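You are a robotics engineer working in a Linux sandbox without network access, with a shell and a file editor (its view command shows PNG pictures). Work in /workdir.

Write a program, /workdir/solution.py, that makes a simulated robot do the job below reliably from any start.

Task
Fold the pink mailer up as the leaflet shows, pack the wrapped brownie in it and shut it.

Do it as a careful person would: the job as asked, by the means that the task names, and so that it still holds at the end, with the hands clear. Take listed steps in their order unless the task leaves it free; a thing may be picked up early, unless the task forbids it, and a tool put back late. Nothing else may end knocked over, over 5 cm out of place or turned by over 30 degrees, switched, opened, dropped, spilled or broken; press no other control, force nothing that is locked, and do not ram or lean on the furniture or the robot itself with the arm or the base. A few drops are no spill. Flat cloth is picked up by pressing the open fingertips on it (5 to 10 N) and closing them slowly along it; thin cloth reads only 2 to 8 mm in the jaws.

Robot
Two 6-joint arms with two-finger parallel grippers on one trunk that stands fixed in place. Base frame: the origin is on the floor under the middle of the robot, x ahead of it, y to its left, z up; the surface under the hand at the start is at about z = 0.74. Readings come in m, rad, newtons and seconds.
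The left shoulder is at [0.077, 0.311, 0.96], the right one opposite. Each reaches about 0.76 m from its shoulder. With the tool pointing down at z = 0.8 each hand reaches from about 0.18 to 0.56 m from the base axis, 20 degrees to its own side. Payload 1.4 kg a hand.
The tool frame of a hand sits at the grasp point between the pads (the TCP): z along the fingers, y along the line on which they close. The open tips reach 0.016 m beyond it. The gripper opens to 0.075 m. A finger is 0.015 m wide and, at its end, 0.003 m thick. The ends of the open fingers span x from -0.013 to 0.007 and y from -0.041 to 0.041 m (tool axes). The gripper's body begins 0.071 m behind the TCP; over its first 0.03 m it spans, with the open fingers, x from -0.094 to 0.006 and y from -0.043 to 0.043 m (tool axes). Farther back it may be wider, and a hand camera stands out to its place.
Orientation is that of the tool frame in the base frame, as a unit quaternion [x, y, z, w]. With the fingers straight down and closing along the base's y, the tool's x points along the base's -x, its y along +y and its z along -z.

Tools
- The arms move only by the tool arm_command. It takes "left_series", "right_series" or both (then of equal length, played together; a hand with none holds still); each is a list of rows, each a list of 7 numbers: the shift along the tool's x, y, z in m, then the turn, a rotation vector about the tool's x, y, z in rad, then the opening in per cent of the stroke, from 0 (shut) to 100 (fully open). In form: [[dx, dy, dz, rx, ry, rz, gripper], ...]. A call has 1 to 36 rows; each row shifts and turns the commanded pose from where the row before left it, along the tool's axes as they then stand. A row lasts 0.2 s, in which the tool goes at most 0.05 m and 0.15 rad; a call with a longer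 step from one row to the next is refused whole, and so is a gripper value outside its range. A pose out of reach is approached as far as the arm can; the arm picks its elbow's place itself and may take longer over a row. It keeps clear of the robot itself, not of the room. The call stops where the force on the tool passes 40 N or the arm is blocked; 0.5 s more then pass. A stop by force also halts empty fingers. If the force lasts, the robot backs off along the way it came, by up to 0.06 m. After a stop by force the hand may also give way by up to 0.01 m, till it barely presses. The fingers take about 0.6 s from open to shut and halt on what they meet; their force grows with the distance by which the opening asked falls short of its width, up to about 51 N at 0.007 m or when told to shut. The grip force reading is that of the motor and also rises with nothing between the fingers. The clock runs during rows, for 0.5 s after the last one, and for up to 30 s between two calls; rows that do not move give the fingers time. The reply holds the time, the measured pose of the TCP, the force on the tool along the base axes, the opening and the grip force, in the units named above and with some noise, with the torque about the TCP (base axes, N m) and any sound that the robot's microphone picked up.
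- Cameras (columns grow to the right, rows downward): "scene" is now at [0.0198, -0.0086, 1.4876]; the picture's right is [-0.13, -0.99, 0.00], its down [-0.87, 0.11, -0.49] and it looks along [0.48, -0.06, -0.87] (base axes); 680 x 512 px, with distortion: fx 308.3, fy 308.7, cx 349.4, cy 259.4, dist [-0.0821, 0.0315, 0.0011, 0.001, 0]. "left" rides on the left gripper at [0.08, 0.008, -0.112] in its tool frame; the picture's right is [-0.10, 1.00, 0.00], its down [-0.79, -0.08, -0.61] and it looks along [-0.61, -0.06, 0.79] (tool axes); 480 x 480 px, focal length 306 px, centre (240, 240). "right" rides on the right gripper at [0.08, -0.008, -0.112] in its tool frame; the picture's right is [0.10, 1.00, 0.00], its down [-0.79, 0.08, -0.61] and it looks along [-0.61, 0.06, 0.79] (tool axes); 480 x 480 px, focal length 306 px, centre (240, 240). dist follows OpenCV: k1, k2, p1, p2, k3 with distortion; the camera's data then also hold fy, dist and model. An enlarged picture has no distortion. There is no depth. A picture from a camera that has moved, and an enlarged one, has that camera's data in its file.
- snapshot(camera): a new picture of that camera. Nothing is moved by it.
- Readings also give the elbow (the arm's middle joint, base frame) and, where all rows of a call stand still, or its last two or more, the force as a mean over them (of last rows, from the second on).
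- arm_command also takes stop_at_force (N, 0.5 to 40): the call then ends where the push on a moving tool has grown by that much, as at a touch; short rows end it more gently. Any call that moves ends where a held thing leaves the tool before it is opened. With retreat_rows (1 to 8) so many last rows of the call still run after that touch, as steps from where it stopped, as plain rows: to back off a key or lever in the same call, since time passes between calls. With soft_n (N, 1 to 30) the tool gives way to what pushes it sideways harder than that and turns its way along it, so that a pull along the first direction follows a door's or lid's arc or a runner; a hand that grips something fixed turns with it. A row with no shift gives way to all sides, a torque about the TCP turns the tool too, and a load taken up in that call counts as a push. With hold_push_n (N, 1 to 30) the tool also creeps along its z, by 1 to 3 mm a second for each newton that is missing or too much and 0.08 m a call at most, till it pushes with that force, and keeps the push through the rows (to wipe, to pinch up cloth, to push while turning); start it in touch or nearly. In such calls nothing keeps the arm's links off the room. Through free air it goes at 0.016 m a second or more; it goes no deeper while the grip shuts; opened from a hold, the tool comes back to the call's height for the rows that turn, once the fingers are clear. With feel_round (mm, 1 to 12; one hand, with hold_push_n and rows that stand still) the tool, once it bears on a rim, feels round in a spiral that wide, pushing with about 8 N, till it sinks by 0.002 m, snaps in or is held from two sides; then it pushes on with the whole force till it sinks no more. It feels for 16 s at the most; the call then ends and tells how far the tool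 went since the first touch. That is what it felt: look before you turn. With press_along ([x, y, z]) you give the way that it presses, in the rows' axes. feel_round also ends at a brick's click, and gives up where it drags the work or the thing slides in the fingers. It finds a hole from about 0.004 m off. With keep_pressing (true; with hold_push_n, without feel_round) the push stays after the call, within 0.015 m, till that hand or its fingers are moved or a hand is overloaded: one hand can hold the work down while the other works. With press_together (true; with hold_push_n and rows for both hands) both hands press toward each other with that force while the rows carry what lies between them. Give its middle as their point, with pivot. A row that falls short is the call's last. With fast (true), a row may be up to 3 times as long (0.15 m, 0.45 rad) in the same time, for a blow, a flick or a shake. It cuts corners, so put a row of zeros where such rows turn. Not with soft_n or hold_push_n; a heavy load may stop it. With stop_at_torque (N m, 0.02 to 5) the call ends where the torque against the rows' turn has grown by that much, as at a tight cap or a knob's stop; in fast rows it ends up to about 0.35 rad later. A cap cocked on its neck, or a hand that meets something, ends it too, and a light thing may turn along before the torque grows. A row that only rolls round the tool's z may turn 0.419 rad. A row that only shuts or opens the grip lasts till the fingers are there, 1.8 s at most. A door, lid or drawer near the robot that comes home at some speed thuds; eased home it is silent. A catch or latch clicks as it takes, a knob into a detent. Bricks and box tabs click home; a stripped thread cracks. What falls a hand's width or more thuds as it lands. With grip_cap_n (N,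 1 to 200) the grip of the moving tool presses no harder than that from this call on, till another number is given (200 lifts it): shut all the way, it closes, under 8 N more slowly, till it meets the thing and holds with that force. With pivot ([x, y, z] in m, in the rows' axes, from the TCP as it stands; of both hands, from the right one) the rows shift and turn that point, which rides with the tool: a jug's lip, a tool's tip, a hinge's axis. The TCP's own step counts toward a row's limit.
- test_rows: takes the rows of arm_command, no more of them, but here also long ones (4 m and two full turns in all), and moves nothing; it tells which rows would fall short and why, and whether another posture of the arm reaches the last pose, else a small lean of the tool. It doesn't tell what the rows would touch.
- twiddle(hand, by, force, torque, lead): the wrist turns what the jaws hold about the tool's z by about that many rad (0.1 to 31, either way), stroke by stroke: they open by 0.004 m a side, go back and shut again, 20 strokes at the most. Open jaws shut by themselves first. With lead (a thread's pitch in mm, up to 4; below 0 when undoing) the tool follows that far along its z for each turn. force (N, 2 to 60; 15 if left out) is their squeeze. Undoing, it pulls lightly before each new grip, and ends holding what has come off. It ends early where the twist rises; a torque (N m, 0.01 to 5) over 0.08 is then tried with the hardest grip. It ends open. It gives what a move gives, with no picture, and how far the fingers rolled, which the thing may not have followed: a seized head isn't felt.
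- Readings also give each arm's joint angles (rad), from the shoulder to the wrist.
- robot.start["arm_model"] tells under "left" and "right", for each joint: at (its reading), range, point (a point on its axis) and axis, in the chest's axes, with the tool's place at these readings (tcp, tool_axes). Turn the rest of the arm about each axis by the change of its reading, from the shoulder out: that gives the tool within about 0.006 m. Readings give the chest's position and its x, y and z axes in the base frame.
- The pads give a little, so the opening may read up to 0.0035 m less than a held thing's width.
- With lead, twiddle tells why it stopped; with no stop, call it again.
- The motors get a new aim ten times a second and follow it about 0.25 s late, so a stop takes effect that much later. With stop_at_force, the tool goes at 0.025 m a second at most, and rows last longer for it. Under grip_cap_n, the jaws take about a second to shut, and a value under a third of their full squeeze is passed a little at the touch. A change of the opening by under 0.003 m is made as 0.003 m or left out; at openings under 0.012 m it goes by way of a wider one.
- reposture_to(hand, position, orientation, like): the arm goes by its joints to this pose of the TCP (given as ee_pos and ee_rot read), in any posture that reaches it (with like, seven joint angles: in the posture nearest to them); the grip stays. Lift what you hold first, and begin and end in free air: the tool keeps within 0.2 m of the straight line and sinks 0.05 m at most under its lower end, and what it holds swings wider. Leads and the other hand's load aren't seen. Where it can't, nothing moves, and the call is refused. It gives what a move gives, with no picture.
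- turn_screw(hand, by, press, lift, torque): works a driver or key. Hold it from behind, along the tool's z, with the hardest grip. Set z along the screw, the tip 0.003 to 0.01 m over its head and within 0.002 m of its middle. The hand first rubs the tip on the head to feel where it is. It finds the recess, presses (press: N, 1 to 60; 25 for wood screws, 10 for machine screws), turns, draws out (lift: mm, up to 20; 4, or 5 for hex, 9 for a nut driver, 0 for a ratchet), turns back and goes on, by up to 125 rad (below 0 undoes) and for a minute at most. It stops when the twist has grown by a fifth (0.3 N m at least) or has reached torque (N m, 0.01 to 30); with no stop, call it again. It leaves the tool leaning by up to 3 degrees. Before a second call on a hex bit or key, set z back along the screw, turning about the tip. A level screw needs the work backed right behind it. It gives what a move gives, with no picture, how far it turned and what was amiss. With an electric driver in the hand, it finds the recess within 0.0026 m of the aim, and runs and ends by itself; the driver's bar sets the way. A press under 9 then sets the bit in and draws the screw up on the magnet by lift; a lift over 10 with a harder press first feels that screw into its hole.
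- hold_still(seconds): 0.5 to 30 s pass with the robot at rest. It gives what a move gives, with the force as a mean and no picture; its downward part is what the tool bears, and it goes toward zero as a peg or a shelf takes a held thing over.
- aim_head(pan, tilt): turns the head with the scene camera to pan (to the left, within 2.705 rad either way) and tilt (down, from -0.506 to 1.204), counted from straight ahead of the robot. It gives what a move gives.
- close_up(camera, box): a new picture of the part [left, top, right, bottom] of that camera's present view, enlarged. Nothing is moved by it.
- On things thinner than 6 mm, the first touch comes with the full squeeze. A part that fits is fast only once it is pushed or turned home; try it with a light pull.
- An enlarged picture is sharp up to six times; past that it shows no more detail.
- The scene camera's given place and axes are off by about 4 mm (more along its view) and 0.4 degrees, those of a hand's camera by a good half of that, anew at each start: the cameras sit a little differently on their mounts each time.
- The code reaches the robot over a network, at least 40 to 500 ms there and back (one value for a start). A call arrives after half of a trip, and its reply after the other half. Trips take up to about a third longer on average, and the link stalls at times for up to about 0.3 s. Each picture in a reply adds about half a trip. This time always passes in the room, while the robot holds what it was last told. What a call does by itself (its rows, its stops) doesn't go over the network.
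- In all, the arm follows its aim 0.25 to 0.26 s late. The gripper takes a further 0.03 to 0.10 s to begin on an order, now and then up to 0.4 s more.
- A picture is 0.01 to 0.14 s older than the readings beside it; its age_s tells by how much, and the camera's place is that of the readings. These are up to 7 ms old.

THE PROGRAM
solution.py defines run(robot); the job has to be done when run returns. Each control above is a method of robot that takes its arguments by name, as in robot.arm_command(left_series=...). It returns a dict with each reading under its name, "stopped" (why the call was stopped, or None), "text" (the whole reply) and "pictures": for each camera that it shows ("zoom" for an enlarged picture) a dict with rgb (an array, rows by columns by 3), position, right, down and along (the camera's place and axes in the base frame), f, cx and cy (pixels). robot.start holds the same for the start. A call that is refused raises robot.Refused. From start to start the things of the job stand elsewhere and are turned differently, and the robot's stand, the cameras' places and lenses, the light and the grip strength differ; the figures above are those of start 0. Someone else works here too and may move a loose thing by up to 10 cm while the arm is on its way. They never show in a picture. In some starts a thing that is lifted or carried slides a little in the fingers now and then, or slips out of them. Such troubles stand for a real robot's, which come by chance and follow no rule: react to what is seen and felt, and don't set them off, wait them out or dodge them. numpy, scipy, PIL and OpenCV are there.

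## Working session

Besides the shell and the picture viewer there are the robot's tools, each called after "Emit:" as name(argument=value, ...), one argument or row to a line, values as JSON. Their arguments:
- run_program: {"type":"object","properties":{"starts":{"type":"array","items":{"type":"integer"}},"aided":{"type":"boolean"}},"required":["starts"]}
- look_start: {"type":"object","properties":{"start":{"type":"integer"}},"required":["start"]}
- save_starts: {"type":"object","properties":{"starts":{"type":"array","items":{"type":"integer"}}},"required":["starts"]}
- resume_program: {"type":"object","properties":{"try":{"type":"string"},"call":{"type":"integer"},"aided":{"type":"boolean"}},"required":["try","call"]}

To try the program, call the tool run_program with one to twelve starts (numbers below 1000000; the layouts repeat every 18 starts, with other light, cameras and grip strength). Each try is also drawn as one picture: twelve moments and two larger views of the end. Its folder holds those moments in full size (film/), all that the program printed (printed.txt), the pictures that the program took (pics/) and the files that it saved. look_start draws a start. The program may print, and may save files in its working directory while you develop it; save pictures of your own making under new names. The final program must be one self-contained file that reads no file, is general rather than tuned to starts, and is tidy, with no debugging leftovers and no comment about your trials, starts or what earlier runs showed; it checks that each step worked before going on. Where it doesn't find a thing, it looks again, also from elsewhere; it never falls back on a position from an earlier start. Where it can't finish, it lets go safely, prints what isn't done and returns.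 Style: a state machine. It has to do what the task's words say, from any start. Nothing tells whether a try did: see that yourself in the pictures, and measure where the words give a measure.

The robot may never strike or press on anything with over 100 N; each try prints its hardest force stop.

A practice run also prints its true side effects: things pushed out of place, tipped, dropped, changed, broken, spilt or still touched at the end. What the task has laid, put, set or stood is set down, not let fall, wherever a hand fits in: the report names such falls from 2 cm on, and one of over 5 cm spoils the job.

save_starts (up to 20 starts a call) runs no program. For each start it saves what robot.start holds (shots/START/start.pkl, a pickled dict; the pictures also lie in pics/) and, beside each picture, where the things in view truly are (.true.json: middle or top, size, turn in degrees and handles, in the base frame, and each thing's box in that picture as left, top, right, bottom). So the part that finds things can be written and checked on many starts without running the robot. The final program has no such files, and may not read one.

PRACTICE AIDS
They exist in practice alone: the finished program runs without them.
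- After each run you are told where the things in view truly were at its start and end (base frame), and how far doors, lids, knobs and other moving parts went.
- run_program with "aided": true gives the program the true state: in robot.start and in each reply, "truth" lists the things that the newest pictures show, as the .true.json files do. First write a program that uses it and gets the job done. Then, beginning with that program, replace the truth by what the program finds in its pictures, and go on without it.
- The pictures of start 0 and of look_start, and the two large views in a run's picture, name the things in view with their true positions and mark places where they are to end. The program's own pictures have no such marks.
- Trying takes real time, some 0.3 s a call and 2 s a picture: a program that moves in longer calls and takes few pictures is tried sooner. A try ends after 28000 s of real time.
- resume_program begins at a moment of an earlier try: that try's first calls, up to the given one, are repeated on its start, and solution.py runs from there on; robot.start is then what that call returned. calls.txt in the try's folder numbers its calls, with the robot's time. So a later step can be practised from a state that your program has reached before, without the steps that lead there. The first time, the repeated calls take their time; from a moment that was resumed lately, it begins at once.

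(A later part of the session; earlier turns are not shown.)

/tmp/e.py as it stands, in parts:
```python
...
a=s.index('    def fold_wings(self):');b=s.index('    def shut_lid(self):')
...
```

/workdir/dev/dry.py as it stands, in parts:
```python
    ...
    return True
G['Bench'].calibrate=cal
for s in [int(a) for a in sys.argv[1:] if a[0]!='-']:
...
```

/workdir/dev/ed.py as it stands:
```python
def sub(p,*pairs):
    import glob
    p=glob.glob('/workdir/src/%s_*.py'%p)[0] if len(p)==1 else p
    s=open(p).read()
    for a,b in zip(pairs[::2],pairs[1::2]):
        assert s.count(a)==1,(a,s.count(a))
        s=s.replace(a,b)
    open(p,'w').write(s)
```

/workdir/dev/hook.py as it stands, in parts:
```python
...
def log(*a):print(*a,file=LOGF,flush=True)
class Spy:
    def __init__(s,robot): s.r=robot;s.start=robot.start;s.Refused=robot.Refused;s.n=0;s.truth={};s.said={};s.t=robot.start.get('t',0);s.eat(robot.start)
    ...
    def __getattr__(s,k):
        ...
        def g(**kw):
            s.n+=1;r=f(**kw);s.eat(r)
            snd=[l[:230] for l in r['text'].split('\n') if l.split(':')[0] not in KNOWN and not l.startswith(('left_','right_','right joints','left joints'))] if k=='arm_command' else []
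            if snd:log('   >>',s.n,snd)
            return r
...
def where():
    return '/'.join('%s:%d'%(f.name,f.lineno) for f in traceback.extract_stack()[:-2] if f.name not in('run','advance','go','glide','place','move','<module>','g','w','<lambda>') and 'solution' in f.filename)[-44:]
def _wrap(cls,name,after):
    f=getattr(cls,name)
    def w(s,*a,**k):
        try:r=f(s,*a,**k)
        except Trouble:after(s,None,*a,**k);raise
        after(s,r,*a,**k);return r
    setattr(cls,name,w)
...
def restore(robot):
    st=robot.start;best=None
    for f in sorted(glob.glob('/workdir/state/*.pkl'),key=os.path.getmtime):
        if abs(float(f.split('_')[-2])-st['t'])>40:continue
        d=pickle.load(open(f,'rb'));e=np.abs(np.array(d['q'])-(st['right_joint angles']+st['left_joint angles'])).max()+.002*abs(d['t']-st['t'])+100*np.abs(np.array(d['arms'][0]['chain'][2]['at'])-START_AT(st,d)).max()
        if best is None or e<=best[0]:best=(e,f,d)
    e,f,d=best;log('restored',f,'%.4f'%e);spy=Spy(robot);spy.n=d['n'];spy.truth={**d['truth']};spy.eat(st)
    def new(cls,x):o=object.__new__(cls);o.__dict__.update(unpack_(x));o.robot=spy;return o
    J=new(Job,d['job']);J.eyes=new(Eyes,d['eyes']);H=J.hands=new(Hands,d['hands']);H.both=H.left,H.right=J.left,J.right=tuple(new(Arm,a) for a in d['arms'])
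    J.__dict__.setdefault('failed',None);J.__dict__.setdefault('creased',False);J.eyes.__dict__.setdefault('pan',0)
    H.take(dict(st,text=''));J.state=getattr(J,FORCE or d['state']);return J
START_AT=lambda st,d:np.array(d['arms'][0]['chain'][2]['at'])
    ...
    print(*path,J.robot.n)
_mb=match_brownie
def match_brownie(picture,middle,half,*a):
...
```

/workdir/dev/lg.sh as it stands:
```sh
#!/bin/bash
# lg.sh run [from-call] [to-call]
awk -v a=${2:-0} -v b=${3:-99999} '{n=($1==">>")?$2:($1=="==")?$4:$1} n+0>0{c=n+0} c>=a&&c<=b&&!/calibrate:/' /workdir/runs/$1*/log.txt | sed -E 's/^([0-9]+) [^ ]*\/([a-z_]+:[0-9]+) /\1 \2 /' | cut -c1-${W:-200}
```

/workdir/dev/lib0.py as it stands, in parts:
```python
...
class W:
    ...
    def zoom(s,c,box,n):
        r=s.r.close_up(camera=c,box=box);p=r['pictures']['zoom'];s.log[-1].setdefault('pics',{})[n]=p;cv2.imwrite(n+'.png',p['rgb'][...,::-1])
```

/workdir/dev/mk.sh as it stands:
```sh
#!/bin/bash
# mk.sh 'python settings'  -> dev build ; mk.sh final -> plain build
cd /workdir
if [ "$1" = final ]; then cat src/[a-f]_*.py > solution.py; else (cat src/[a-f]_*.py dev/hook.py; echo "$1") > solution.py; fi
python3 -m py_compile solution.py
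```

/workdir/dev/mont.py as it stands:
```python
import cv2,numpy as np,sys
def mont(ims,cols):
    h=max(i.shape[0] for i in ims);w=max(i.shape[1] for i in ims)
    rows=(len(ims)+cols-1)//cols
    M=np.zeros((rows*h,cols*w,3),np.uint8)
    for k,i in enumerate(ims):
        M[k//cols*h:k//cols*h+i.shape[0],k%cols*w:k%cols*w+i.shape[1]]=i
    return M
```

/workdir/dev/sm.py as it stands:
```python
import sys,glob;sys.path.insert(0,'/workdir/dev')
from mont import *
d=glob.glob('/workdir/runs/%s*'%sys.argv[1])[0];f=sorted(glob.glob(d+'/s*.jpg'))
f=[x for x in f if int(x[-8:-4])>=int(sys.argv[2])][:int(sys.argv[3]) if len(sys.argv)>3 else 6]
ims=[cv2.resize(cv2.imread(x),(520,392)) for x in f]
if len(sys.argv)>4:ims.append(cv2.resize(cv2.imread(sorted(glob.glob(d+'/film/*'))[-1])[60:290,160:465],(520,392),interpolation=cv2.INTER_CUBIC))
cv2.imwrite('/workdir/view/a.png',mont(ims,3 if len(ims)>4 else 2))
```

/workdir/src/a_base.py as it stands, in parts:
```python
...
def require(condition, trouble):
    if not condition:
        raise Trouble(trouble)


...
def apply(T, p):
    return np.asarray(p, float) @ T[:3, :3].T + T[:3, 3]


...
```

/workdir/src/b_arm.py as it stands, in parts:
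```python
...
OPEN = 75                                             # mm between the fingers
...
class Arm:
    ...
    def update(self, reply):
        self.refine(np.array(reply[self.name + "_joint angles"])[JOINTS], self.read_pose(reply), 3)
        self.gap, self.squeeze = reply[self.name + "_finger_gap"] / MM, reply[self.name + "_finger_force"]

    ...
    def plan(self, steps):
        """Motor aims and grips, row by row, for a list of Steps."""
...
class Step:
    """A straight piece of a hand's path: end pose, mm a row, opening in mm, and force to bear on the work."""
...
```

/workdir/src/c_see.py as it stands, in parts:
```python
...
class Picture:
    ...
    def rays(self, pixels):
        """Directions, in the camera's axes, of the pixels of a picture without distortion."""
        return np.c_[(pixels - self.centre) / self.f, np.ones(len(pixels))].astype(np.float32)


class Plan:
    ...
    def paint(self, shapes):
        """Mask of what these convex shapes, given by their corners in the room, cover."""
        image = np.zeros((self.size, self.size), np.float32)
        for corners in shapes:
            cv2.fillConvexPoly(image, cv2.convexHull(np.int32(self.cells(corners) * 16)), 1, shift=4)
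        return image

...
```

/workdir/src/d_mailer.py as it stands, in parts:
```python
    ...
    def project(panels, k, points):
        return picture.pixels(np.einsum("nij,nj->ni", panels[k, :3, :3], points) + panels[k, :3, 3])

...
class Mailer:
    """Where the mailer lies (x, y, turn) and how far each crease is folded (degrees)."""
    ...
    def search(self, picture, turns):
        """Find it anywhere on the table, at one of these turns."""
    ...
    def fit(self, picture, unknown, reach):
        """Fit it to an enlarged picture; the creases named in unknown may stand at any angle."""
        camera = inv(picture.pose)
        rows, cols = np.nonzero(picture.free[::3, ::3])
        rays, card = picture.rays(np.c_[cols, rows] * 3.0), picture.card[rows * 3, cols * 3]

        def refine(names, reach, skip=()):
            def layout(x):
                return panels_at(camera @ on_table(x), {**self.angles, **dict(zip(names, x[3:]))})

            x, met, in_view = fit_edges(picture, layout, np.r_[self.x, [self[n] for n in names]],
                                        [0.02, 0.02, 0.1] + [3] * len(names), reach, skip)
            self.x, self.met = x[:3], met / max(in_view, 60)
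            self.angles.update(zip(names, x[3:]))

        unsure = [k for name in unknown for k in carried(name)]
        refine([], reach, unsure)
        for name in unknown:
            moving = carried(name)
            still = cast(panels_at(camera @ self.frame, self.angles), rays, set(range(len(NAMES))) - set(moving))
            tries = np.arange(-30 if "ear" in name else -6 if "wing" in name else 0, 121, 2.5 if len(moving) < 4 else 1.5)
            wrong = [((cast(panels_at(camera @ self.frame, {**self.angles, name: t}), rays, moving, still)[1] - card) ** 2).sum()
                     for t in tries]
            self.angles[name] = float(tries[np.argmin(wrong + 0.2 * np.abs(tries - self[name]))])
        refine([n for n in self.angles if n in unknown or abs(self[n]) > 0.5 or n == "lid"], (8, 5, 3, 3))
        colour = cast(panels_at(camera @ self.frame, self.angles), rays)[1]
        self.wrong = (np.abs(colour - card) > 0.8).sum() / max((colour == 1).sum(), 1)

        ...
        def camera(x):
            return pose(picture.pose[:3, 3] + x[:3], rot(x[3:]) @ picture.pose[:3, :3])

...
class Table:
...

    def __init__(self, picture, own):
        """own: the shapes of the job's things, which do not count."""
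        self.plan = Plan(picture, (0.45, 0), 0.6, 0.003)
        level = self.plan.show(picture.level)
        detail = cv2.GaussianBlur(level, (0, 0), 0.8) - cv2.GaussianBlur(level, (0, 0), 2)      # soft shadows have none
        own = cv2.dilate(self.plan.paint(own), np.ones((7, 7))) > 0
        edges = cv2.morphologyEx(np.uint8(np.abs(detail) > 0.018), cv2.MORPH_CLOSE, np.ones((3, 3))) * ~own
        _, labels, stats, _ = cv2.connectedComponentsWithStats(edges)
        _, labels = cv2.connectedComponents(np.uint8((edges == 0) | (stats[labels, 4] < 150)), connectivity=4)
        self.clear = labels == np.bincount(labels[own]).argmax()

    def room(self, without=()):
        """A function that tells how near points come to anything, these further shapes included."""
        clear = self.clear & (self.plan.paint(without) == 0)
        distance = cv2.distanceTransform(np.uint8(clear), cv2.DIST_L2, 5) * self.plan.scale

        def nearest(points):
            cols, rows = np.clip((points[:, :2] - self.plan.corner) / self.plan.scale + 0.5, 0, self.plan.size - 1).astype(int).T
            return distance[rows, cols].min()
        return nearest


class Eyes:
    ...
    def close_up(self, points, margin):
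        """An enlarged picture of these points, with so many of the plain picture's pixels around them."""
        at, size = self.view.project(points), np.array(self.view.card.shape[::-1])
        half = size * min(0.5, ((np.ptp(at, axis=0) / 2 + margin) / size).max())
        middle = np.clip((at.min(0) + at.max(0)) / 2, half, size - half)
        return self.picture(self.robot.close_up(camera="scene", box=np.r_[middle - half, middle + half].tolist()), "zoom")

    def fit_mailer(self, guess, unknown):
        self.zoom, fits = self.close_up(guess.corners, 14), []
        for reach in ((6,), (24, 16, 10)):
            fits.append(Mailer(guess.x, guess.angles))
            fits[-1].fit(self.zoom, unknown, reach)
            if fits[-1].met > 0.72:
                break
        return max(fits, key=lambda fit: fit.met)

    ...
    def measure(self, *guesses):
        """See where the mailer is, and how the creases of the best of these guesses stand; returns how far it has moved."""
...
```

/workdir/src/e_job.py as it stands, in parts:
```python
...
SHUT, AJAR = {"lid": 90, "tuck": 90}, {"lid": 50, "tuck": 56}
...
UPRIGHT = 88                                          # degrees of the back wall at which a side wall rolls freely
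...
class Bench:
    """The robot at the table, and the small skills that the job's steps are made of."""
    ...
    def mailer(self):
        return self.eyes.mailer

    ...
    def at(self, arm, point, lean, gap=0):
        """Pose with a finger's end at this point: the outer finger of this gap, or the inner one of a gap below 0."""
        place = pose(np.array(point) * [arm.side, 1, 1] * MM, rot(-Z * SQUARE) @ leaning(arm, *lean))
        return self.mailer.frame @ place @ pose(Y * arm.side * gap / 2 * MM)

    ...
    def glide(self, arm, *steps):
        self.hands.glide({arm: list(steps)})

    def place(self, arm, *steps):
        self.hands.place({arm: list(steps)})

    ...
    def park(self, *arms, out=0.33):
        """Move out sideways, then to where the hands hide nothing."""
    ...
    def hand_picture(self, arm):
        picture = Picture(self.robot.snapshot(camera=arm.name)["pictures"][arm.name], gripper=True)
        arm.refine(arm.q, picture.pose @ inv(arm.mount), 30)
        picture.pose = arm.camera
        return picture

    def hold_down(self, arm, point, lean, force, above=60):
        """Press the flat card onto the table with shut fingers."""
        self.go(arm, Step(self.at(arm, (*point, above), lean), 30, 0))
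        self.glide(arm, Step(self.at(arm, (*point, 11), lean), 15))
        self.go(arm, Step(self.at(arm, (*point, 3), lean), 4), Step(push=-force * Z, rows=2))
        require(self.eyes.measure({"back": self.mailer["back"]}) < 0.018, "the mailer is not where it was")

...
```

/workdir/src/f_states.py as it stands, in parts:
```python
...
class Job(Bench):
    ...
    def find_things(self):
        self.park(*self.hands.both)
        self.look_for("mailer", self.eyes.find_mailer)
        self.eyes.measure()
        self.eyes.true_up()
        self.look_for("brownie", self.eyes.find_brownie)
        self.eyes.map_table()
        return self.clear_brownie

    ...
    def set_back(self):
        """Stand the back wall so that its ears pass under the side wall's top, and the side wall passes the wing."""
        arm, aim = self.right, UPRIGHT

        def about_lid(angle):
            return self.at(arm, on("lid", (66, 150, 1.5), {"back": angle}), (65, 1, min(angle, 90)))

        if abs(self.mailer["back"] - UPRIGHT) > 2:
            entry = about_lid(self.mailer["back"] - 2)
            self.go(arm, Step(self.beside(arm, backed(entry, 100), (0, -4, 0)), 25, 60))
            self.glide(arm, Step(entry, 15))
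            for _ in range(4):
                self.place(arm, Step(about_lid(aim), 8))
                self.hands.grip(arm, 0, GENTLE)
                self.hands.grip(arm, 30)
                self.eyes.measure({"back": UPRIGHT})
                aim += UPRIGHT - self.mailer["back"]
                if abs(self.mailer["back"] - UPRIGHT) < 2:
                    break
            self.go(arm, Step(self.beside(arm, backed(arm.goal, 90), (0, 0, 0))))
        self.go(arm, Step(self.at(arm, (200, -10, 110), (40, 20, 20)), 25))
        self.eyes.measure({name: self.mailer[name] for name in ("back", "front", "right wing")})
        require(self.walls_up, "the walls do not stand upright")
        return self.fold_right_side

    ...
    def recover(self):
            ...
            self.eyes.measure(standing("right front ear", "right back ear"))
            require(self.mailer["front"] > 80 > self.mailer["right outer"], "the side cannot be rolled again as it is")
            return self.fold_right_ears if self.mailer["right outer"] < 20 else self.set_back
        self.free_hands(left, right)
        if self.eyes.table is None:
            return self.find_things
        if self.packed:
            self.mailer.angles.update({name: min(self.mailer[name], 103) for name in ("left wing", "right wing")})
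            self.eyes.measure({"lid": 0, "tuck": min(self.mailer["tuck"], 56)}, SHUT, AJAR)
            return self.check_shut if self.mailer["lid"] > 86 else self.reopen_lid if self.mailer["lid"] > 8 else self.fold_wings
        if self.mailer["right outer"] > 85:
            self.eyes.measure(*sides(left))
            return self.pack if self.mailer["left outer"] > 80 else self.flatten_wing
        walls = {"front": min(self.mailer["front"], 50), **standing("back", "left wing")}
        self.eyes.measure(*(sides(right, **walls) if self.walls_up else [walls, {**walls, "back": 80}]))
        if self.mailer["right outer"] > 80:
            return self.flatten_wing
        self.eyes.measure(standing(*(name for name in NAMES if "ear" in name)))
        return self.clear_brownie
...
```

```bash
cd /workdir; W=170 dev/lg.sh 094_start13 211 272 | grep -v let_go; W=170 dev/lg.sh 094_start14 368 406;  python3 dev/sm.py 094_start14 376 6
```

```text
211 leave:954 R(175,35,63) m(1,5,2) g0 
212 SEE 1124/fold_ear:1149/measure:815 [397.2  -2.5 -90.7] err[6.2 4.5 0.3] met0.88 wr0.08 back70/70 RFE92/91 RBE88/87
== set_back call 212 t 582.3
213 set_back:1527 R(158,88,130) m(1,2,-1) g59 
214 set_back:1528 R(66,92,90) m(-0,1,2) g59 box(391,-6,741,-91,0) 
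215 set_back:1530 R(66,61,96) m(0,1,1) g59 back=76
216 set_back:1530 R(66,62,97) m(0,2,2) g59 
217 set_back:1530 R(67,60,94) m(1,0,-1) g59 
218 set_back:1530 R(66,62,97) m(0,2,2) g59 
219 set_back:1531 R(66,63,98) m(-0,3,3) g3:24 back=83 lid=5
220 set_back:1532 R(66,63,98) m(-0,4,3) g30 lid=1
221 SEE set_back:1533/measure:815 [397.8  -2.  -90.6] err[ 5.8  4.  -0.6] met0.89 wr0.09 back84/83
222 set_back:1530 R(67,54,96) m(1,2,1) g30 
223 set_back:1530 R(67,53,94) m(1,1,-1) g30 
224 set_back:1530 R(67,52,94) m(1,-0,-1) g30 
225 set_back:1530 R(68,51,93) m(2,-2,-2) g30 back=85
226 set_back:1531 R(68,52,93) m(2,-1,-2) g3:18 front=91 back=92 lid=-2
227 set_back:1532 R(68,50,93) m(2,-3,-2) g30 back=89
228 SEE set_back:1533/measure:815 [396.7  -2.1 -91. ] err[5.7 3.9 0. ] met0.63 wr0.12 back3/89
229 set_back:1530 R(63,34,66) m(-3,71,59) g30 back=92 lid=10 RW=10
230 set_back:1530 R(63,34,67) m(-3,71,60) g30 
231 set_back:1530 R(63,34,67) m(-3,71,60) g30:3 
232 set_back:1530 R(63,34,67) m(-3,71,60) g30:3 
233 set_back:1531 R(63,34,67) m(-3,71,60) g30:3 
234 set_back:1532 R(62,34,67) m(-4,71,60) g30:3 
235 SEE set_back:1533/measure:815 [396.7  -1.4 -90.8] err[5.7 4.6 0.2] met0.60 wr0.19 back1/92 lid0/10 RW0/11
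   >> 236 ['stops so far: 1, the hardest at 46 N', 'stopped in row 8 (right hand): the force on the tool passed its limit at 46 N (the readings are from after the stop); 
236 set_back:1530 R(58,46,57) m(-8,-1,149) g30 box(395,-1,742,-89,0) lid=6 RW=6
!! SETBACK 236
== recover call 236 t 645.5
   >> 237 ['stops so far: 1, the hardest at 46 N']
   >> 238 ['stops so far: 1, the hardest at 46 N']
   >> 239 ['stops so far: 1, the hardest at 46 N']
   >> 240 ['stops so far: 1, the hardest at 46 N']
240 park:971 R(326,-120,185) m(-4,2,-5) g48 
   >> 241 ['stops so far: 1, the hardest at 46 N']
241 recover:1715 L(-43,-56,30) m(-2,-0,-1) g2:57 F6.0/9 
242 SEE recover:1716/measure:815 [401.3   3.1 -89.4] err[ 6.3  4.1 -0.4] met0.86 wr0.13 front90/91 back91/90 RBE89/72 RO0/0 RT1/0 RI-1/-0
243 SEE recover:1716/measure:815 [401.1   3.3 -89.5] err[ 6.1  4.3 -0.5] met0.76 wr0.13 front66/91 back90/90 RBE88/72 RO2/0 RT-5/0 RI4/-0
244 SEE recover:1716/measure:815 [400.9   3.3 -89.5] err[ 5.9  4.3 -0.5] met0.85 wr0.13 front91/91 back90/90 RBE89/72 RO3/0 RT-2/0 RI-1/-0
245 SEE recover:1716/measure:815 [401.1   3.2 -89.5] err[ 6.1  4.2 -0.5] met0.77 wr0.15 front91/91 back90/90 RBE89/72 RO4/0 RT62/0 RI0/-0
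246 SEE recover:1717/measure:815 [401.3   3.1 -89.3] err[ 6.3  4.1 -0.3] met0.94 wr0.13 RFE91/91 RBE72/72
== fold_right_ears call 246 t 657.2
   >> 247 ['stops so far: 1, the hardest at 46 N']
247 fold_ear:1144 R(166,30,40) m(-1,-5,-8) g0 
   >> 249 ['stops so far: 1, the hardest at 46 N']
249 fold_ear:1145 R(117,33,21) m(-0,-2,-2) g0 
   >> 250 ['stops so far: 1, the hardest at 46 N']
250 fold_ear:1146 R(45,47,28) m(-4,3,5) g0 F1.1/9 back=73 RBE=166
   >> 251 ['stops so far: 1, the hardest at 46 N']
251 fold_ear:1147 R(104,25,23) m(1,2,1) g0 RBE=92
   >> 252 ['stops so far: 1, the hardest at 46 N']
252 leave:954 R(175,26,53) m(1,4,0) g0 
253 SEE 1124/fold_ear:1149/measure:815 [401.3   3.2 -89.2] err[ 5.3  4.2 -0.2] met0.85 wr0.08 back74/73 RFE91/91 RBE92/92
== set_back call 253 t 702.2
   >> 254 ['stops so far: 1, the hardest at 46 N']
254 set_back:1527 R(158,87,131) m(1,7,-1) g60 
   >> 255 ['stops so far: 1, the hardest at 46 N']
255 set_back:1528 R(67,85,91) m(1,-0,1) g60 
   >> 256 ['stops so far: 1, the hardest at 46 N']
256 set_back:1530 R(67,61,95) m(1,2,-0) g60 back=75
   >> 257 ['stops so far: 1, the hardest at 46 N']
257 set_back:1530 R(67,61,95) m(1,2,-0) g60 
   >> 258 ['stops so far: 1, the hardest at 46 N']
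258 set_back:1530 R(67,61,95) m(1,1,-0) g60 
   >> 259 ['stops so far: 1, the hardest at 46 N']
259 set_back:1530 R(67,61,95) m(1,1,-0) g60 
   >> 260 ['stops so far: 1, the hardest at 46 N']
260 set_back:1531 R(67,62,95) m(1,2,-0) g3:8 back=84 lid=4
   >> 261 ['stops so far: 1, the hardest at 46 N']
261 set_back:1532 R(67,61,94) m(1,1,-1) g30 lid=1
262 SEE set_back:1533/measure:815 [401.6   3.1 -89.3] err[ 5.6  4.1 -0.3] met0.90 wr0.09 back86/84
   >> 263 ['stops so far: 1, the hardest at 46 N']
263 set_back:1530 R(67,57,95) m(1,1,0) g30 
   >> 264 ['stops so far: 1, the hardest at 46 N']
264 set_back:1530 R(67,57,95) m(1,1,0) g30 
   >> 265 ['stops so far: 1, the hardest at 46 N']
265 set_back:1530 R(67,57,95) m(1,1,0) g30 
   >> 266 ['stops so far: 1, the hardest at 46 N']
266 set_back:1530 R(67,57,95) m(1,1,0) g30 
   >> 267 ['stops so far: 1, the hardest at 46 N']
267 set_back:1531 R(67,57,95) m(1,1,0) g3:8 back=88
   >> 268 ['stops so far: 1, the hardest at 46 N']
268 set_back:1532 R(67,57,96) m(1,1,1) g30 
269 SEE set_back:1533/measure:815 [401.7   3.1 -89.3] err[ 5.7  4.1 -0.3] met0.91 wr0.12 back88/88
   >> 270 ['stops so far: 1, the hardest at 46 N']
270 set_back:1537 R(149,53,130) m(1,-1,-3) g30 
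   >> 271 ['stops so far: 1, the hardest at 46 N']
271 set_back:1538 R(198,-8,111) m(-2,2,1) g30 
272 SEE set_back:1539/measure:815 [401.7   3.1 -89.2] err[ 5.7  4.1 -0.2] met0.92 wr0.11 front91/92 back88/88 RW2/1
== fold_right_side call 272 t 746.3
368 shut_lid:1676 R(-16,4,134) m(0,1,0) g35:6 F4.3/11 
369 bear_on:1256 R(-15,-22,105) m(2,2,0) g35:5 F4.3/5 lid=50
370 bear_on:1256 R(-14,-28,89) m(3,2,-1) g32:12 F4.3/7 box(396,-1,741,-87,0) brownie(408,0,757,88,0) lid=62
371 bear_on:1256 R(-13,-33,75) m(3,0,-2) g25:8 F4.3/6 box(398,0,741,-86,0) brownie(410,0,757,89,0) lid=74
372 shut_lid:1680 R(-18,-44,83) m(-1,3,2) g59 F1.5/7 tuck=101
373 shut_lid:1681 R(-17,-45,83) m(-1,3,2) g59 F1.5/8 
374 shut_lid:1682 R(-10,-55,55) m(7,-4,-7) g59 F12.0/15 box(397,-2,741,-86,0) lid=91 tuck=88
375 leave:954 R(10,-48,136) m(-4,3,4) g59 
376 leave:954 L(-98,97,41) m(1,3,-1) g0 
== check_shut call 376 t 1094.4
377 park:971 L(-337,-111,191) m(1,1,1) g0 R(321,-142,189) m(-1,2,-1) g59 
378 SEE check_shut:1689/measure:815 [400.4  -3.3 -86. ] err[ 3.4 -1.3 -0. ] met0.76 wr0.03 lid90/92 tuck90/88 RT79/87 LI101/94
379 SEE check_shut:1689/measure:815 [400.1  -3.9 -86. ] err[ 3.1 -1.9 -0. ] met0.78 wr0.03 lid50/92 tuck63/88 RT79/87 LI101/94
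!! SETBACK 379
== recover call 379 t 1100.2
380 park:971 L(-342,-106,191) m(0,1,1) g0 
381 park:971 R(317,-151,190) m(1,1,0) g59 
382 SEE recover:1725/measure:815 [400.8  -4.2 -86. ] err[ 3.8 -2.2 -0. ] met0.79 wr0.03 lid49/92 tuck65/88 RT79/87 LI101/94
383 SEE recover:1725/measure:815 [400.3  -3.4 -86. ] err[ 3.3 -1.4 -0. ] met0.73 wr0.02 lid90/92 tuck97/88 RT79/87 LI101/94
384 SEE recover:1725/measure:815 [400.4  -3.7 -86. ] err[ 3.4 -1.7 -0. ] met0.78 wr0.03 lid49/92 tuck65/88 RT79/87 LI101/94
== reopen_lid call 384 t 1109.4
385 reopen_lid:1746 L(-151,-50,107) m(-1,-3,-3) g0 
386 reopen_lid:1747 L(-77,-48,71) m(-1,-1,-1) g0 
387 reopen_lid:1748 L(-76,-45,61) m(-0,2,-0) g0 F8.0/15 
388 reopen_lid:1751 R(139,-65,104) m(4,-4,-8) g0 
389 reopen_lid:1752 R(45,-61,92) m(0,-0,0) g0 
390 reopen_lid:1753 R(45,85,171) m(-0,3,-2) g0 F1.3/13 
391 reopen_lid:1754 R(46,-2,161) m(1,-0,-0) g0 
392 leave:954 R(155,-18,158) m(0,4,-3) g0 brownie(409,-2,757,89,0) 
393 SEE reopen_lid:1756/measure:815 [400.5  -4.3 -86.1] err[ 3.5 -2.3 -0.1] met0.74 wr0.03 lid47/91 tuck68/88 RT79/87 LI100/94
394 reopen_lid:1751 R(136,-64,115) m(1,-5,-1) g0 
395 reopen_lid:1752 R(45,-60,95) m(-0,-1,-2) g0 
396 reopen_lid:1753 R(45,99,166) m(0,2,-3) g0 F1.3/15 
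397 reopen_lid:1754 R(45,-2,160) m(0,0,-1) g0 
398 leave:954 R(157,-18,157) m(2,4,-4) g0 
399 SEE reopen_lid:1756/measure:815 [400.7  -4.2 -86.1] err[ 3.7 -1.2 -0.1] met0.78 wr0.03 lid50/91 tuck67/88 RT79/87 LFE97/90 LI100/94
400 reopen_lid:1751 R(137,-64,109) m(2,-2,-2) g0 
401 reopen_lid:1752 R(46,-63,90) m(1,-1,-1) g0 
402 reopen_lid:1753 R(46,114,159) m(1,3,-4) g0 F1.3/16 
403 reopen_lid:1754 R(46,-2,159) m(1,-1,-2) g0 
404 leave:954 R(156,-19,158) m(1,3,-3) g0 
405 SEE reopen_lid:1756/measure:815 [400.9  -4.7 -86.1] err[ 2.9 -1.7 -0.1] met0.78 wr0.03 lid47/91 tuck67/88 RT79/87 LFE98/90 LI100/94
406 leave:954 L(-146,-43,112) m(0,4,1) g0 
!! SETBACK 406
== recover call 406 t 1198.3
```

View /workdir/view/a.png

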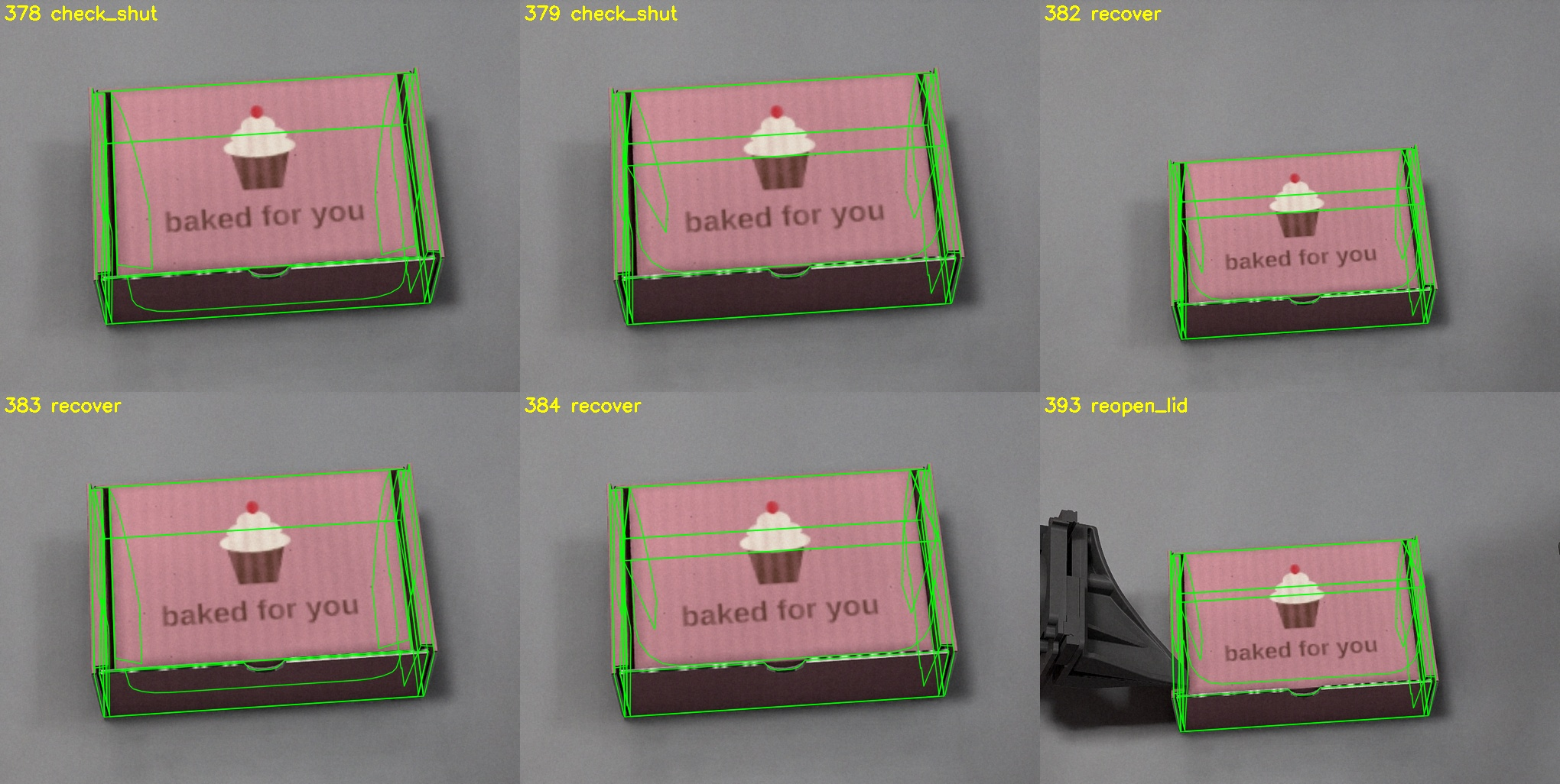

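```bash
cd /workdir && ls runs/094_start13/pics | grep -E "^22[0-9]" ; cat > /tmp/v.py <<'EOF'
import sys,glob,json,cv2,numpy as np
G={};exec(''.join(open(f).read() for f in sorted(glob.glob('/workdir/src/[a-d]_*.py'))),G)
def load(f,**k):
    d=json.load(open(f[:-4]+'.json'));d['rgb']=cv2.imread(f)[...,::-1];return G['Picture'](d,**k)
if __name__=='__main__':
    p=load(sys.argv[1]);im=cv2.imread(sys.argv[2]);g=lambda a:cv2.cvtColor(np.uint8(np.clip(a,0,1)*255),cv2.COLOR_GRAY2BGR)
    c=g(p.card);c[p.free==0]=c[p.free==0]//2+np.uint8([100,0,0])
    cv2.imwrite('/workdir/view/a.png',np.hstack([im,c]))
EOF
cp /tmp/v.py dev/v.py; ls runs/094_start13/pics | head -5; ls runs/094_start13/pics | wc -l; cat runs/094_start13/calls.txt | sed -n 226,229p | cut -c1-150
```

```text
221_zoom.json
221_zoom.png
228_zoom.json
228_zoom.png
000_left.json
000_left.png
000_right.json
000_right.png
000_scene.json
186
226 617.2 s arm_command
227 618.7 s arm_command
228 618.8 s close_up
229 627.4 s arm_command
```

```bash
cd /workdir && python3 dev/v.py runs/094_start13/pics/228_zoom.png runs/094_start13/s0228.jpg
```

```text
(no output)
```

View /workdir/view/a.png

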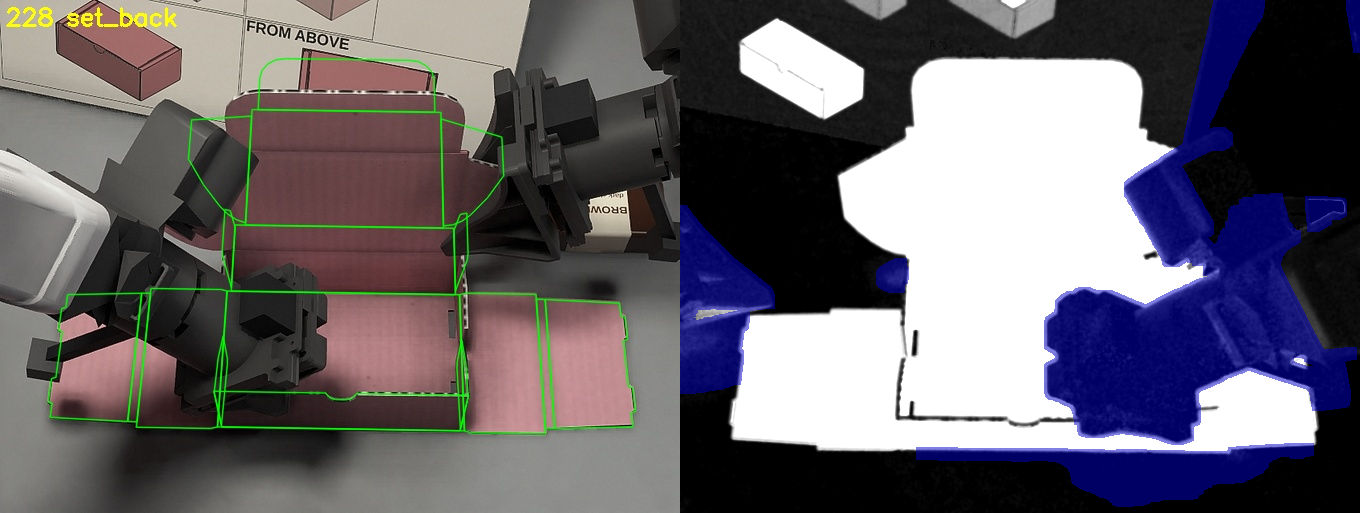

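```bash
cd /workdir && cat > /tmp/e.py <<'EOF'
exec(open('dev/ed.py').read())
sub('d','''            tries = np.arange(-30 if "ear" in name else -6 if "wing" in name else 0, 121, 2.5 if len(moving) < 4 else 1.5)
''','''            tries = np.arange(-30 if "ear" in name else -6 if "wing" in name else 0, 121, 2.5 if len(moving) < 4 else 1.5)
            if name == "back":                        # lying and standing, it looks much the same from above
                tries = tries[np.abs(tries - self[name]) < 45]
''','''        self.clear = labels == np.bincount(labels[own]).argmax()
''','''        self.clear = labels == np.bincount(labels[own]).argmax()
        self.view, self.pink = picture, np.uint8(picture.card > 0.4)
        for corners in shapes:
            hull = cv2.convexHull(np.int32(picture.project(corners)))
            cv2.polylines(cv2.fillConvexPoly(self.pink, hull, 0), [hull], True, 0, 9)
        self.pink = cv2.dilate(self.pink, np.ones((3, 3)))

    def other_pink(self, picture):
        """Mask of what else is pink in an enlarged picture from the same place."""
        rows, cols = np.indices(picture.card.shape)
        source = self.view.project(apply(picture.pose, picture.rays(np.c_[cols.ravel(), rows.ravel()])))
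        return cv2.remap(self.pink, np.float32(source).reshape(*rows.shape, 2), None, cv2.INTER_NEAREST)
''','''    def __init__(self, picture, own):
        """own: the shapes of the job's things, which do not count."""
''','''    def __init__(self, picture, shapes):
        """shapes: those of the job's things, which do not count."""
''','''self.plan.paint(own), np.ones((7, 7))) > 0''','''self.plan.paint(shapes), np.ones((7, 7))) > 0''',
'''        self.zoom, fits = self.close_up(guess.corners, 14), []
''','''        self.zoom, fits = self.close_up(guess.corners, 14), []
        if self.table:
            self.zoom.free *= 1 - self.table.other_pink(self.zoom)
''')
sub('f','''                aim += UPRIGHT - self.mailer["back"]
''','''                aim += np.clip(UPRIGHT - self.mailer["back"], -6, 6)
''','''        self.park(*self.hands.both)
        self.eyes.measure(SHUT, AJAR)
        require(self.mailer["lid"] > 86, "the lid is not shut")
''','''        self.park(*self.hands.both)
        self.measure_lid()
        require(self.mailer["lid"] > 86, "the lid is not shut")
''','''            self.eyes.measure({"lid": 0, "tuck": min(self.mailer["tuck"], 56)}, SHUT, AJAR)
            return self.check_shut if self.mailer["lid"] > 86 else self.reopen_lid if self.mailer["lid"] > 8 else self.fold_wings
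''','''            self.measure_lid()
            return self.check_shut if self.mailer["lid"] > 86 else self.reopen_lid if self.mailer["lid"] > 8 else self.fold_wings
''')
sub('e','''    def hold_down(self''','''    def measure_lid(self):
        """See how the lid and its tuck stand. That takes a look from the side, through the right hand's camera."""
        guesses = {"lid": 0, "tuck": min(self.mailer["tuck"], AJAR["tuck"])}, AJAR, SHUT
        self.eyes.measure(*guesses)
        self.glide(self.right, Step(self.at(self.right, (205, 0, 100), (4, 10, 90)), 25, OPEN), Step())
        picture = self.hand_picture(self.right)
        self.park(self.right)
        fits = [Mailer(self.mailer.x, {**self.mailer.angles, **guess}) for guess in guesses]
        for fit in fits:
            fit.fit(picture, ["lid", "tuck"], (8, 5))
        self.mailer.angles.update({name: min(fits, key=lambda fit: fit.wrong)[name] for name in SHUT})

    def hold_down(self''')
sub('/workdir/dev/hook.py',"not l.startswith(('left_',","not l.startswith(('stops so far','left_',","_mb=match_brownie","""_hp=Bench.hand_picture
def hp(J,arm):
    p=_hp(J,arm)
    if 'measure_lid' in where():pickle.dump((p.__dict__,J.mailer.x,J.mailer.angles,J.robot.truth),open('side%d.pkl'%J.robot.n,'wb'))
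    return p
Bench.hand_picture=hp
_wrap(Bench,'measure_lid',lambda J,r:log(J.robot.n,'LID',J.mailer['lid'],J.mailer['tuck']))
_mb=match_brownie""","""J.eyes.__dict__.setdefault('pan',0)""","""J.eyes.__dict__.setdefault('pan',0)
    if J.eyes.table and not hasattr(J.eyes.table,'pink'):J.eyes.table.view=J.eyes.view;J.eyes.table.pink=np.zeros(J.eyes.view.card.shape,np.uint8)""")
EOF
python3 /tmp/e.py; cat > /tmp/t.py <<'EOF'
exec(open('/workdir/dev/v.py').read().split("if __name__")[0])
ims=[]
for run in ('094_start13','094_start14','094_start16','090_start8'):
    fs=sorted(glob.glob('/workdir/runs/%s/pics/*_scene.png'%run));p=load(fs[2]);m=G['Mailer']((.4,0,0));m.search(p,np.arange(-180,180,4)*np.pi/180)
    T=G['Table'](p,G['outlines'](m.frame,m.angles))
    zs=sorted(glob.glob('/workdir/runs/%s/pics/*_zoom.png'%run));z=load(zs[len(zs)*2//3]);o=T.other_pink(z)
    a=p.rgb[...,::-1].copy();a[T.pink>0]=(0,255,0);b=z.rgb[...,::-1].copy();b[o>0]=b[o>0]//2+np.uint8([0,120,0]);ims.append(cv2.resize(np.vstack([a,b]),None,fx=.55,fy=.55))
cv2.imwrite('/workdir/view/a.png',np.hstack(ims))
EOF
python3 /tmp/t.py
```

```text
(no output)
```

View /workdir/view/a.png

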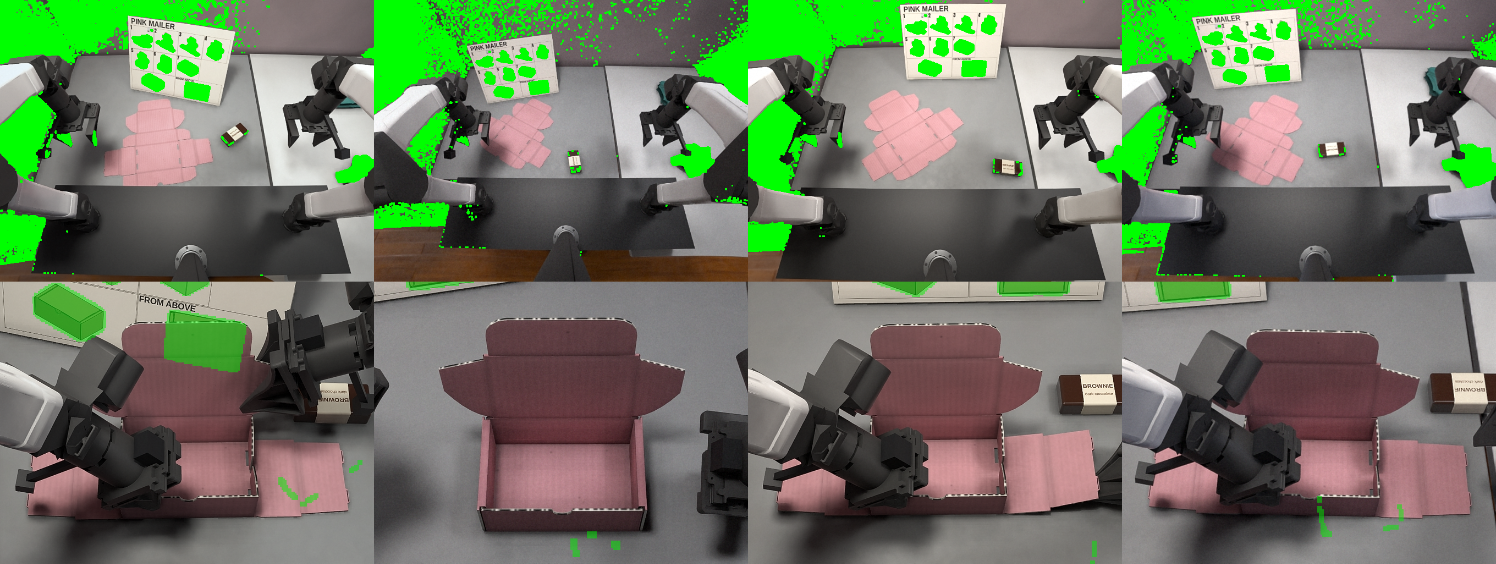

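```bash
cd /workdir && python3 - <<'EOF'
exec(open('dev/ed.py').read())
sub('d','''        self.pink = cv2.dilate(self.pink, np.ones((3, 3)))''','''        self.pink = cv2.dilate(cv2.erode(self.pink, np.ones((3, 3))), np.ones((5, 5)))''')
sub('/workdir/dev/dry.py',"G['Bench'].calibrate=cal","G['Bench'].calibrate=cal;G['Mailer'].fit=lambda s,*a:setattr(s,'wrong',-s['lid'])")
EOF
OMP_NUM_THREADS=1 python3 dev/dry.py 0 | tail -4 | cut -c1-150;  dev/mk.sh 'MAXSET=2;FORCE="recover"'
```

```text
   fold_left_side:1612/let_go:973 hand1 
   fold_left_side:1612/let_go:976 hand-2 
   fold_left_side:1613 hand19 
The brownie is packed and the mailer is shut.
```

Emit:
resume_program(
  try="068_start0",
  call=369,
  aided=true,
)

```text
start 0: the program ran to its end; ended at 1116 s after 40 calls; force stops 0; side effects: mailer right roll is still touched; picture: runs/095_start0/film.png
truly, at the start (base frame, m): pink mailer middle [0.442, 0.072, 0.741], turned -61.0 degrees; wrapped brownie middle [0.462, -0.224, 0.754], turned -48.0 degrees; pink mailer inside top [0.445, 0.074, 0.743], turned -61.0 degrees; pink mailer right front ear middle [0.421, -0.065, 0.741], turned to -0.0 degrees (shut 90.0, open 0.0); pink mailer front wall middle [0.367, 0.031, 0.741], turned to 0.0 degrees (shut 90.0, open 0.0); pink mailer left inner wall middle [0.354, 0.231, 0.741], turned to 0.0 degrees (shut 90.0, open 0.0); pink mailer right outer wall middle [0.498, -0.031, 0.741], turned to -0.0 degrees (shut 90.0, open 0.0); pink mailer right wall top middle [0.514, -0.059, 0.741], turned to 0.0 degrees (shut 90.0, open 0.0); pink mailer right inner wall middle [0.529, -0.087, 0.741], turned to 0.0 degrees (shut 90.0, open 0.0); pink mailer left wall top middle [0.37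, 0.203, 0.741], turned to 0.0 degrees (shut 90.0, open 0.0); pink mailer left front ear middle [0.315, 0.128, 0.741], turned to -0.0 degrees (shut 90.0, open 0.0); pink mailer left outer wall middle [0.385, 0.175, 0.741], turned to -0.0 degrees (shut 90.0, open 0.0); pink mailer left back ear middle [0.463, 0.209, 0.741], turned to 0.0 degrees (shut 90.0, open 0.0); pink mailer right back ear middle [0.568, 0.016, 0.741], turned to 0.0 degrees (shut 90.0, open 0.0); pink mailer left lid wing middle [0.544, 0.24, 0.741], turned to 0.0 degrees (shut 90.0, open 0.0); pink mailer back wall middle [0.517, 0.113, 0.741], turned to -0.0 degrees (shut 90.0, open 0.0)
truly, at the end (base frame, m): pink mailer middle [0.458, 0.103, 0.741], turned -93.0 degrees; wrapped brownie middle [0.472, 0.099, 0.757], turned -97.0 degrees; pink mailer inside top [0.462, 0.103, 0.743], turned -93.0 degrees; pink mailer right front ear middle [0.422, 0.02, 0.769], turned to 89.8 degrees (shut 90.0, open 0.0); pink mailer right lid wing middle [0.454, 0.031, 0.818], turned to 103.0 degrees (shut 90.0, open 0.0); pink mailer right wall top middle [0.454, 0.019, 0.8], turned to 84.3 degrees (shut 90.0, open 0.0); pink mailer right inner wall middle [0.454, 0.022, 0.772], turned to 95.0 degrees (shut 90.0, open 0.0); pink mailer right outer wall middle [0.453, 0.015, 0.771], turned to 90.3 degrees (shut 90.0, open 0.0); pink mailer left lid wing middle [0.461, 0.175, 0.818], turned to 103.0 degrees (shut 90.0, open 0.0); pink mailer tuck flap middle [0.404, 0.106, 0.859], turned to 56.6 degrees (shut 90.0, open 0.0); pink mailer front wall middle [0.402, 0.106, 0.77], turned to 90.6 degrees (shut 90.0, open 0.0); pink mailer left wall top middle [0.463, 0.188, 0.8], turned to 82.1 degrees (shut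 90.0, open 0.0); pink mailer lid middle [0.471, 0.102, 0.833], turned to 51.6 degrees (shut 90.0, open 0.0); pink mailer left front ear middle [0.431, 0.19, 0.769], turned to 89.5 degrees (shut 90.0, open 0.0); pink mailer left outer wall middle [0.463, 0.191, 0.771], turned to 89.6 degrees (shut 90.0, open 0.0); pink mailer left inner wall middle [0.462, 0.184, 0.772], turned to 97.1 degrees (shut 90.0, open 0.0)
truly, parts that move: pink mailer right front ear turns from 90 (shut) to 0 (open) degrees: -0 at the start, -0 to 90.1 on the way, 89.8 at the end; pink mailer front wall turns from 90 (shut) to 0 (open) degrees: 0 at the start, 0 to 90.9 on the way, 90.6 at the end; pink mailer left inner wall turns from 90 (shut) to 0 (open) degrees: 0 at the start, 0 to 97.1 on the way, 97.1 at the end; pink mailer right outer wall turns from 90 (shut) to 0 (open) degrees: -0 at the start, -0 to 90.5 on the way, 90.3 at the end; pink mailer right wall top turns from 90 (shut) to 0 (open) degrees: 0 at the start, 0 to 84.3 on the way, 84.3 at the end; pink mailer right inner wall turns from 90 (shut) to 0 (open) degrees: 0 at the start, 0 to 95.2 on the way, 95 at the end; pink mailer left wall top turns from 90 (shut) to 0 (open) degrees: 0 at the start, 0 to 82.1 on the way, 82.1 at the end; pink mailer left front ear turns from 90 (shut) to 0 (open) degrees: -0 at the start, -0 to 89.5 on the way, 89.5 at the end
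fold_wings: the fingers missed the card
fold_wings: the fingers missed the card
recover@369 fold_wing@383 recover@387 fold_wing@405 recover@409 409
```

```bash
cd /workdir && W=170 dev/lg.sh 095_start0 369 409 | grep -E "SEE|LID|measure_lid|box"; cat > /tmp/s.py <<'EOF'
exec(open('/workdir/dev/v.py').read().split("if __name__")[0])
import pickle
ims=[]
for f in sorted(sum((glob.glob('/workdir/runs/%s*/side*.pkl'%r) for r in sys.argv[1:]),[])):
    d,x,ang,T=pickle.load(open(f,'rb'));p=object.__new__(G['Picture']);p.__dict__.update(d)
    im=p.rgb[...,::-1].copy();m=G['Mailer'](x,{**ang,'lid':T['lid']['now'],'tuck':T['tuck']['now']})
    for o in G['outlines'](m.frame,m.angles):cv2.polylines(im,[np.int32(p.project(o)*16)],True,(0,255,0),1,cv2.LINE_AA,4)
    c=cv2.cvtColor(np.uint8(np.clip(p.card*p.free,0,1)*255),cv2.COLOR_GRAY2BGR);ims.append(np.vstack([im[:340],c[:340]]))
cv2.imwrite('/workdir/view/a.png',np.hstack(ims[:3]))
EOF
cp /tmp/s.py dev/side.py; python3 dev/side.py 095
```

```text
370 let_go:973 L(-100,97,45) m(-0,-1,2) g0 box(411,-5,741,-87,0) brownie(429,-2,757,-91,0) front=91 back=91? lid=52 tuck=56 RFE=90? RBE=90? RW=103 RO=90 RT=84? RI=95? LFE
378 SEE 2/measure_lid:1009/measure:830 [408.8  -1.4 -87.1] err[-2.2  3.6 -0.1] met0.78 wr0.01 lid50/52 tuck65/56
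379 SEE 2/measure_lid:1009/measure:830 [408.9  -1.9 -87.1] err[-2.1  3.1 -0.1] met0.48 wr0.01 lid90/52 tuck98/56
380 SEE 2/measure_lid:1009/measure:830 [409.5  -1.3 -87.1] err[-1.5  3.7 -0.1] met0.54 wr0.01 lid91/52 tuck85/56
381 measure_lid:1010 R(206,-2,99) m(1,-2,-1) g74 
383 LID 0.0 55.0
386 pinch:1029 R(30,-39,62) m(-10,17,26) g29 box(436,45,741,-87,0) 
387 pinch:1030 R(25,-29,64) m(-15,28,28) g0 box(435,49,741,-89,0) 
393 let_go:974 R(23,-24,68) m(-2,4,4) g18 box(433,49,741,-90,0) 
396 SEE 2/measure_lid:1009/measure:830 [397.8  -8.  -89.7] err[-35.2 -57.    0.3] met0.21 wr0.70 lid19/51 tuck11/56
397 SEE 2/measure_lid:1009/measure:830 [413.4  -2.9 -90. ] err[-19.6 -51.9  -0. ] met0.21 wr0.60 lid24/51 tuck5/56
398 SEE 2/measure_lid:1009/measure:830 [398.8  -6.8 -89.9] err[-34.2 -55.8   0.1] met0.20 wr0.65 lid20/51 tuck22/56
400 SEE 2/measure_lid:1009/measure:838 [ 401.1   66.6 -124. ] err[-31.9  17.6 -34. ] met0.18 wr0.42 lid117/51 tuck53/56
401 SEE 2/measure_lid:1009/measure:838 [430.6  52.4 -90.1] err[-2.4  3.4 -0.1] met0.77 wr0.01 lid87/51 tuck83/56
402 SEE 2/measure_lid:1009/measure:838 [431.   55.4 -90.1] err[-2.   6.4 -0.1] met0.68 wr0.01 lid89/51 tuck83/56
403 measure_lid:1010 R(204,-2,99) m(-1,-2,-1) g75 
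405 LID 0.0 55.0
408 pinch:1029 R(27,-41,62) m(-13,16,26) g30 box(460,101,741,-91,0) 
409 pinch:1030 R(22,-33,64) m(-18,24,28) g0 box(458,103,741,-93,0) 
```

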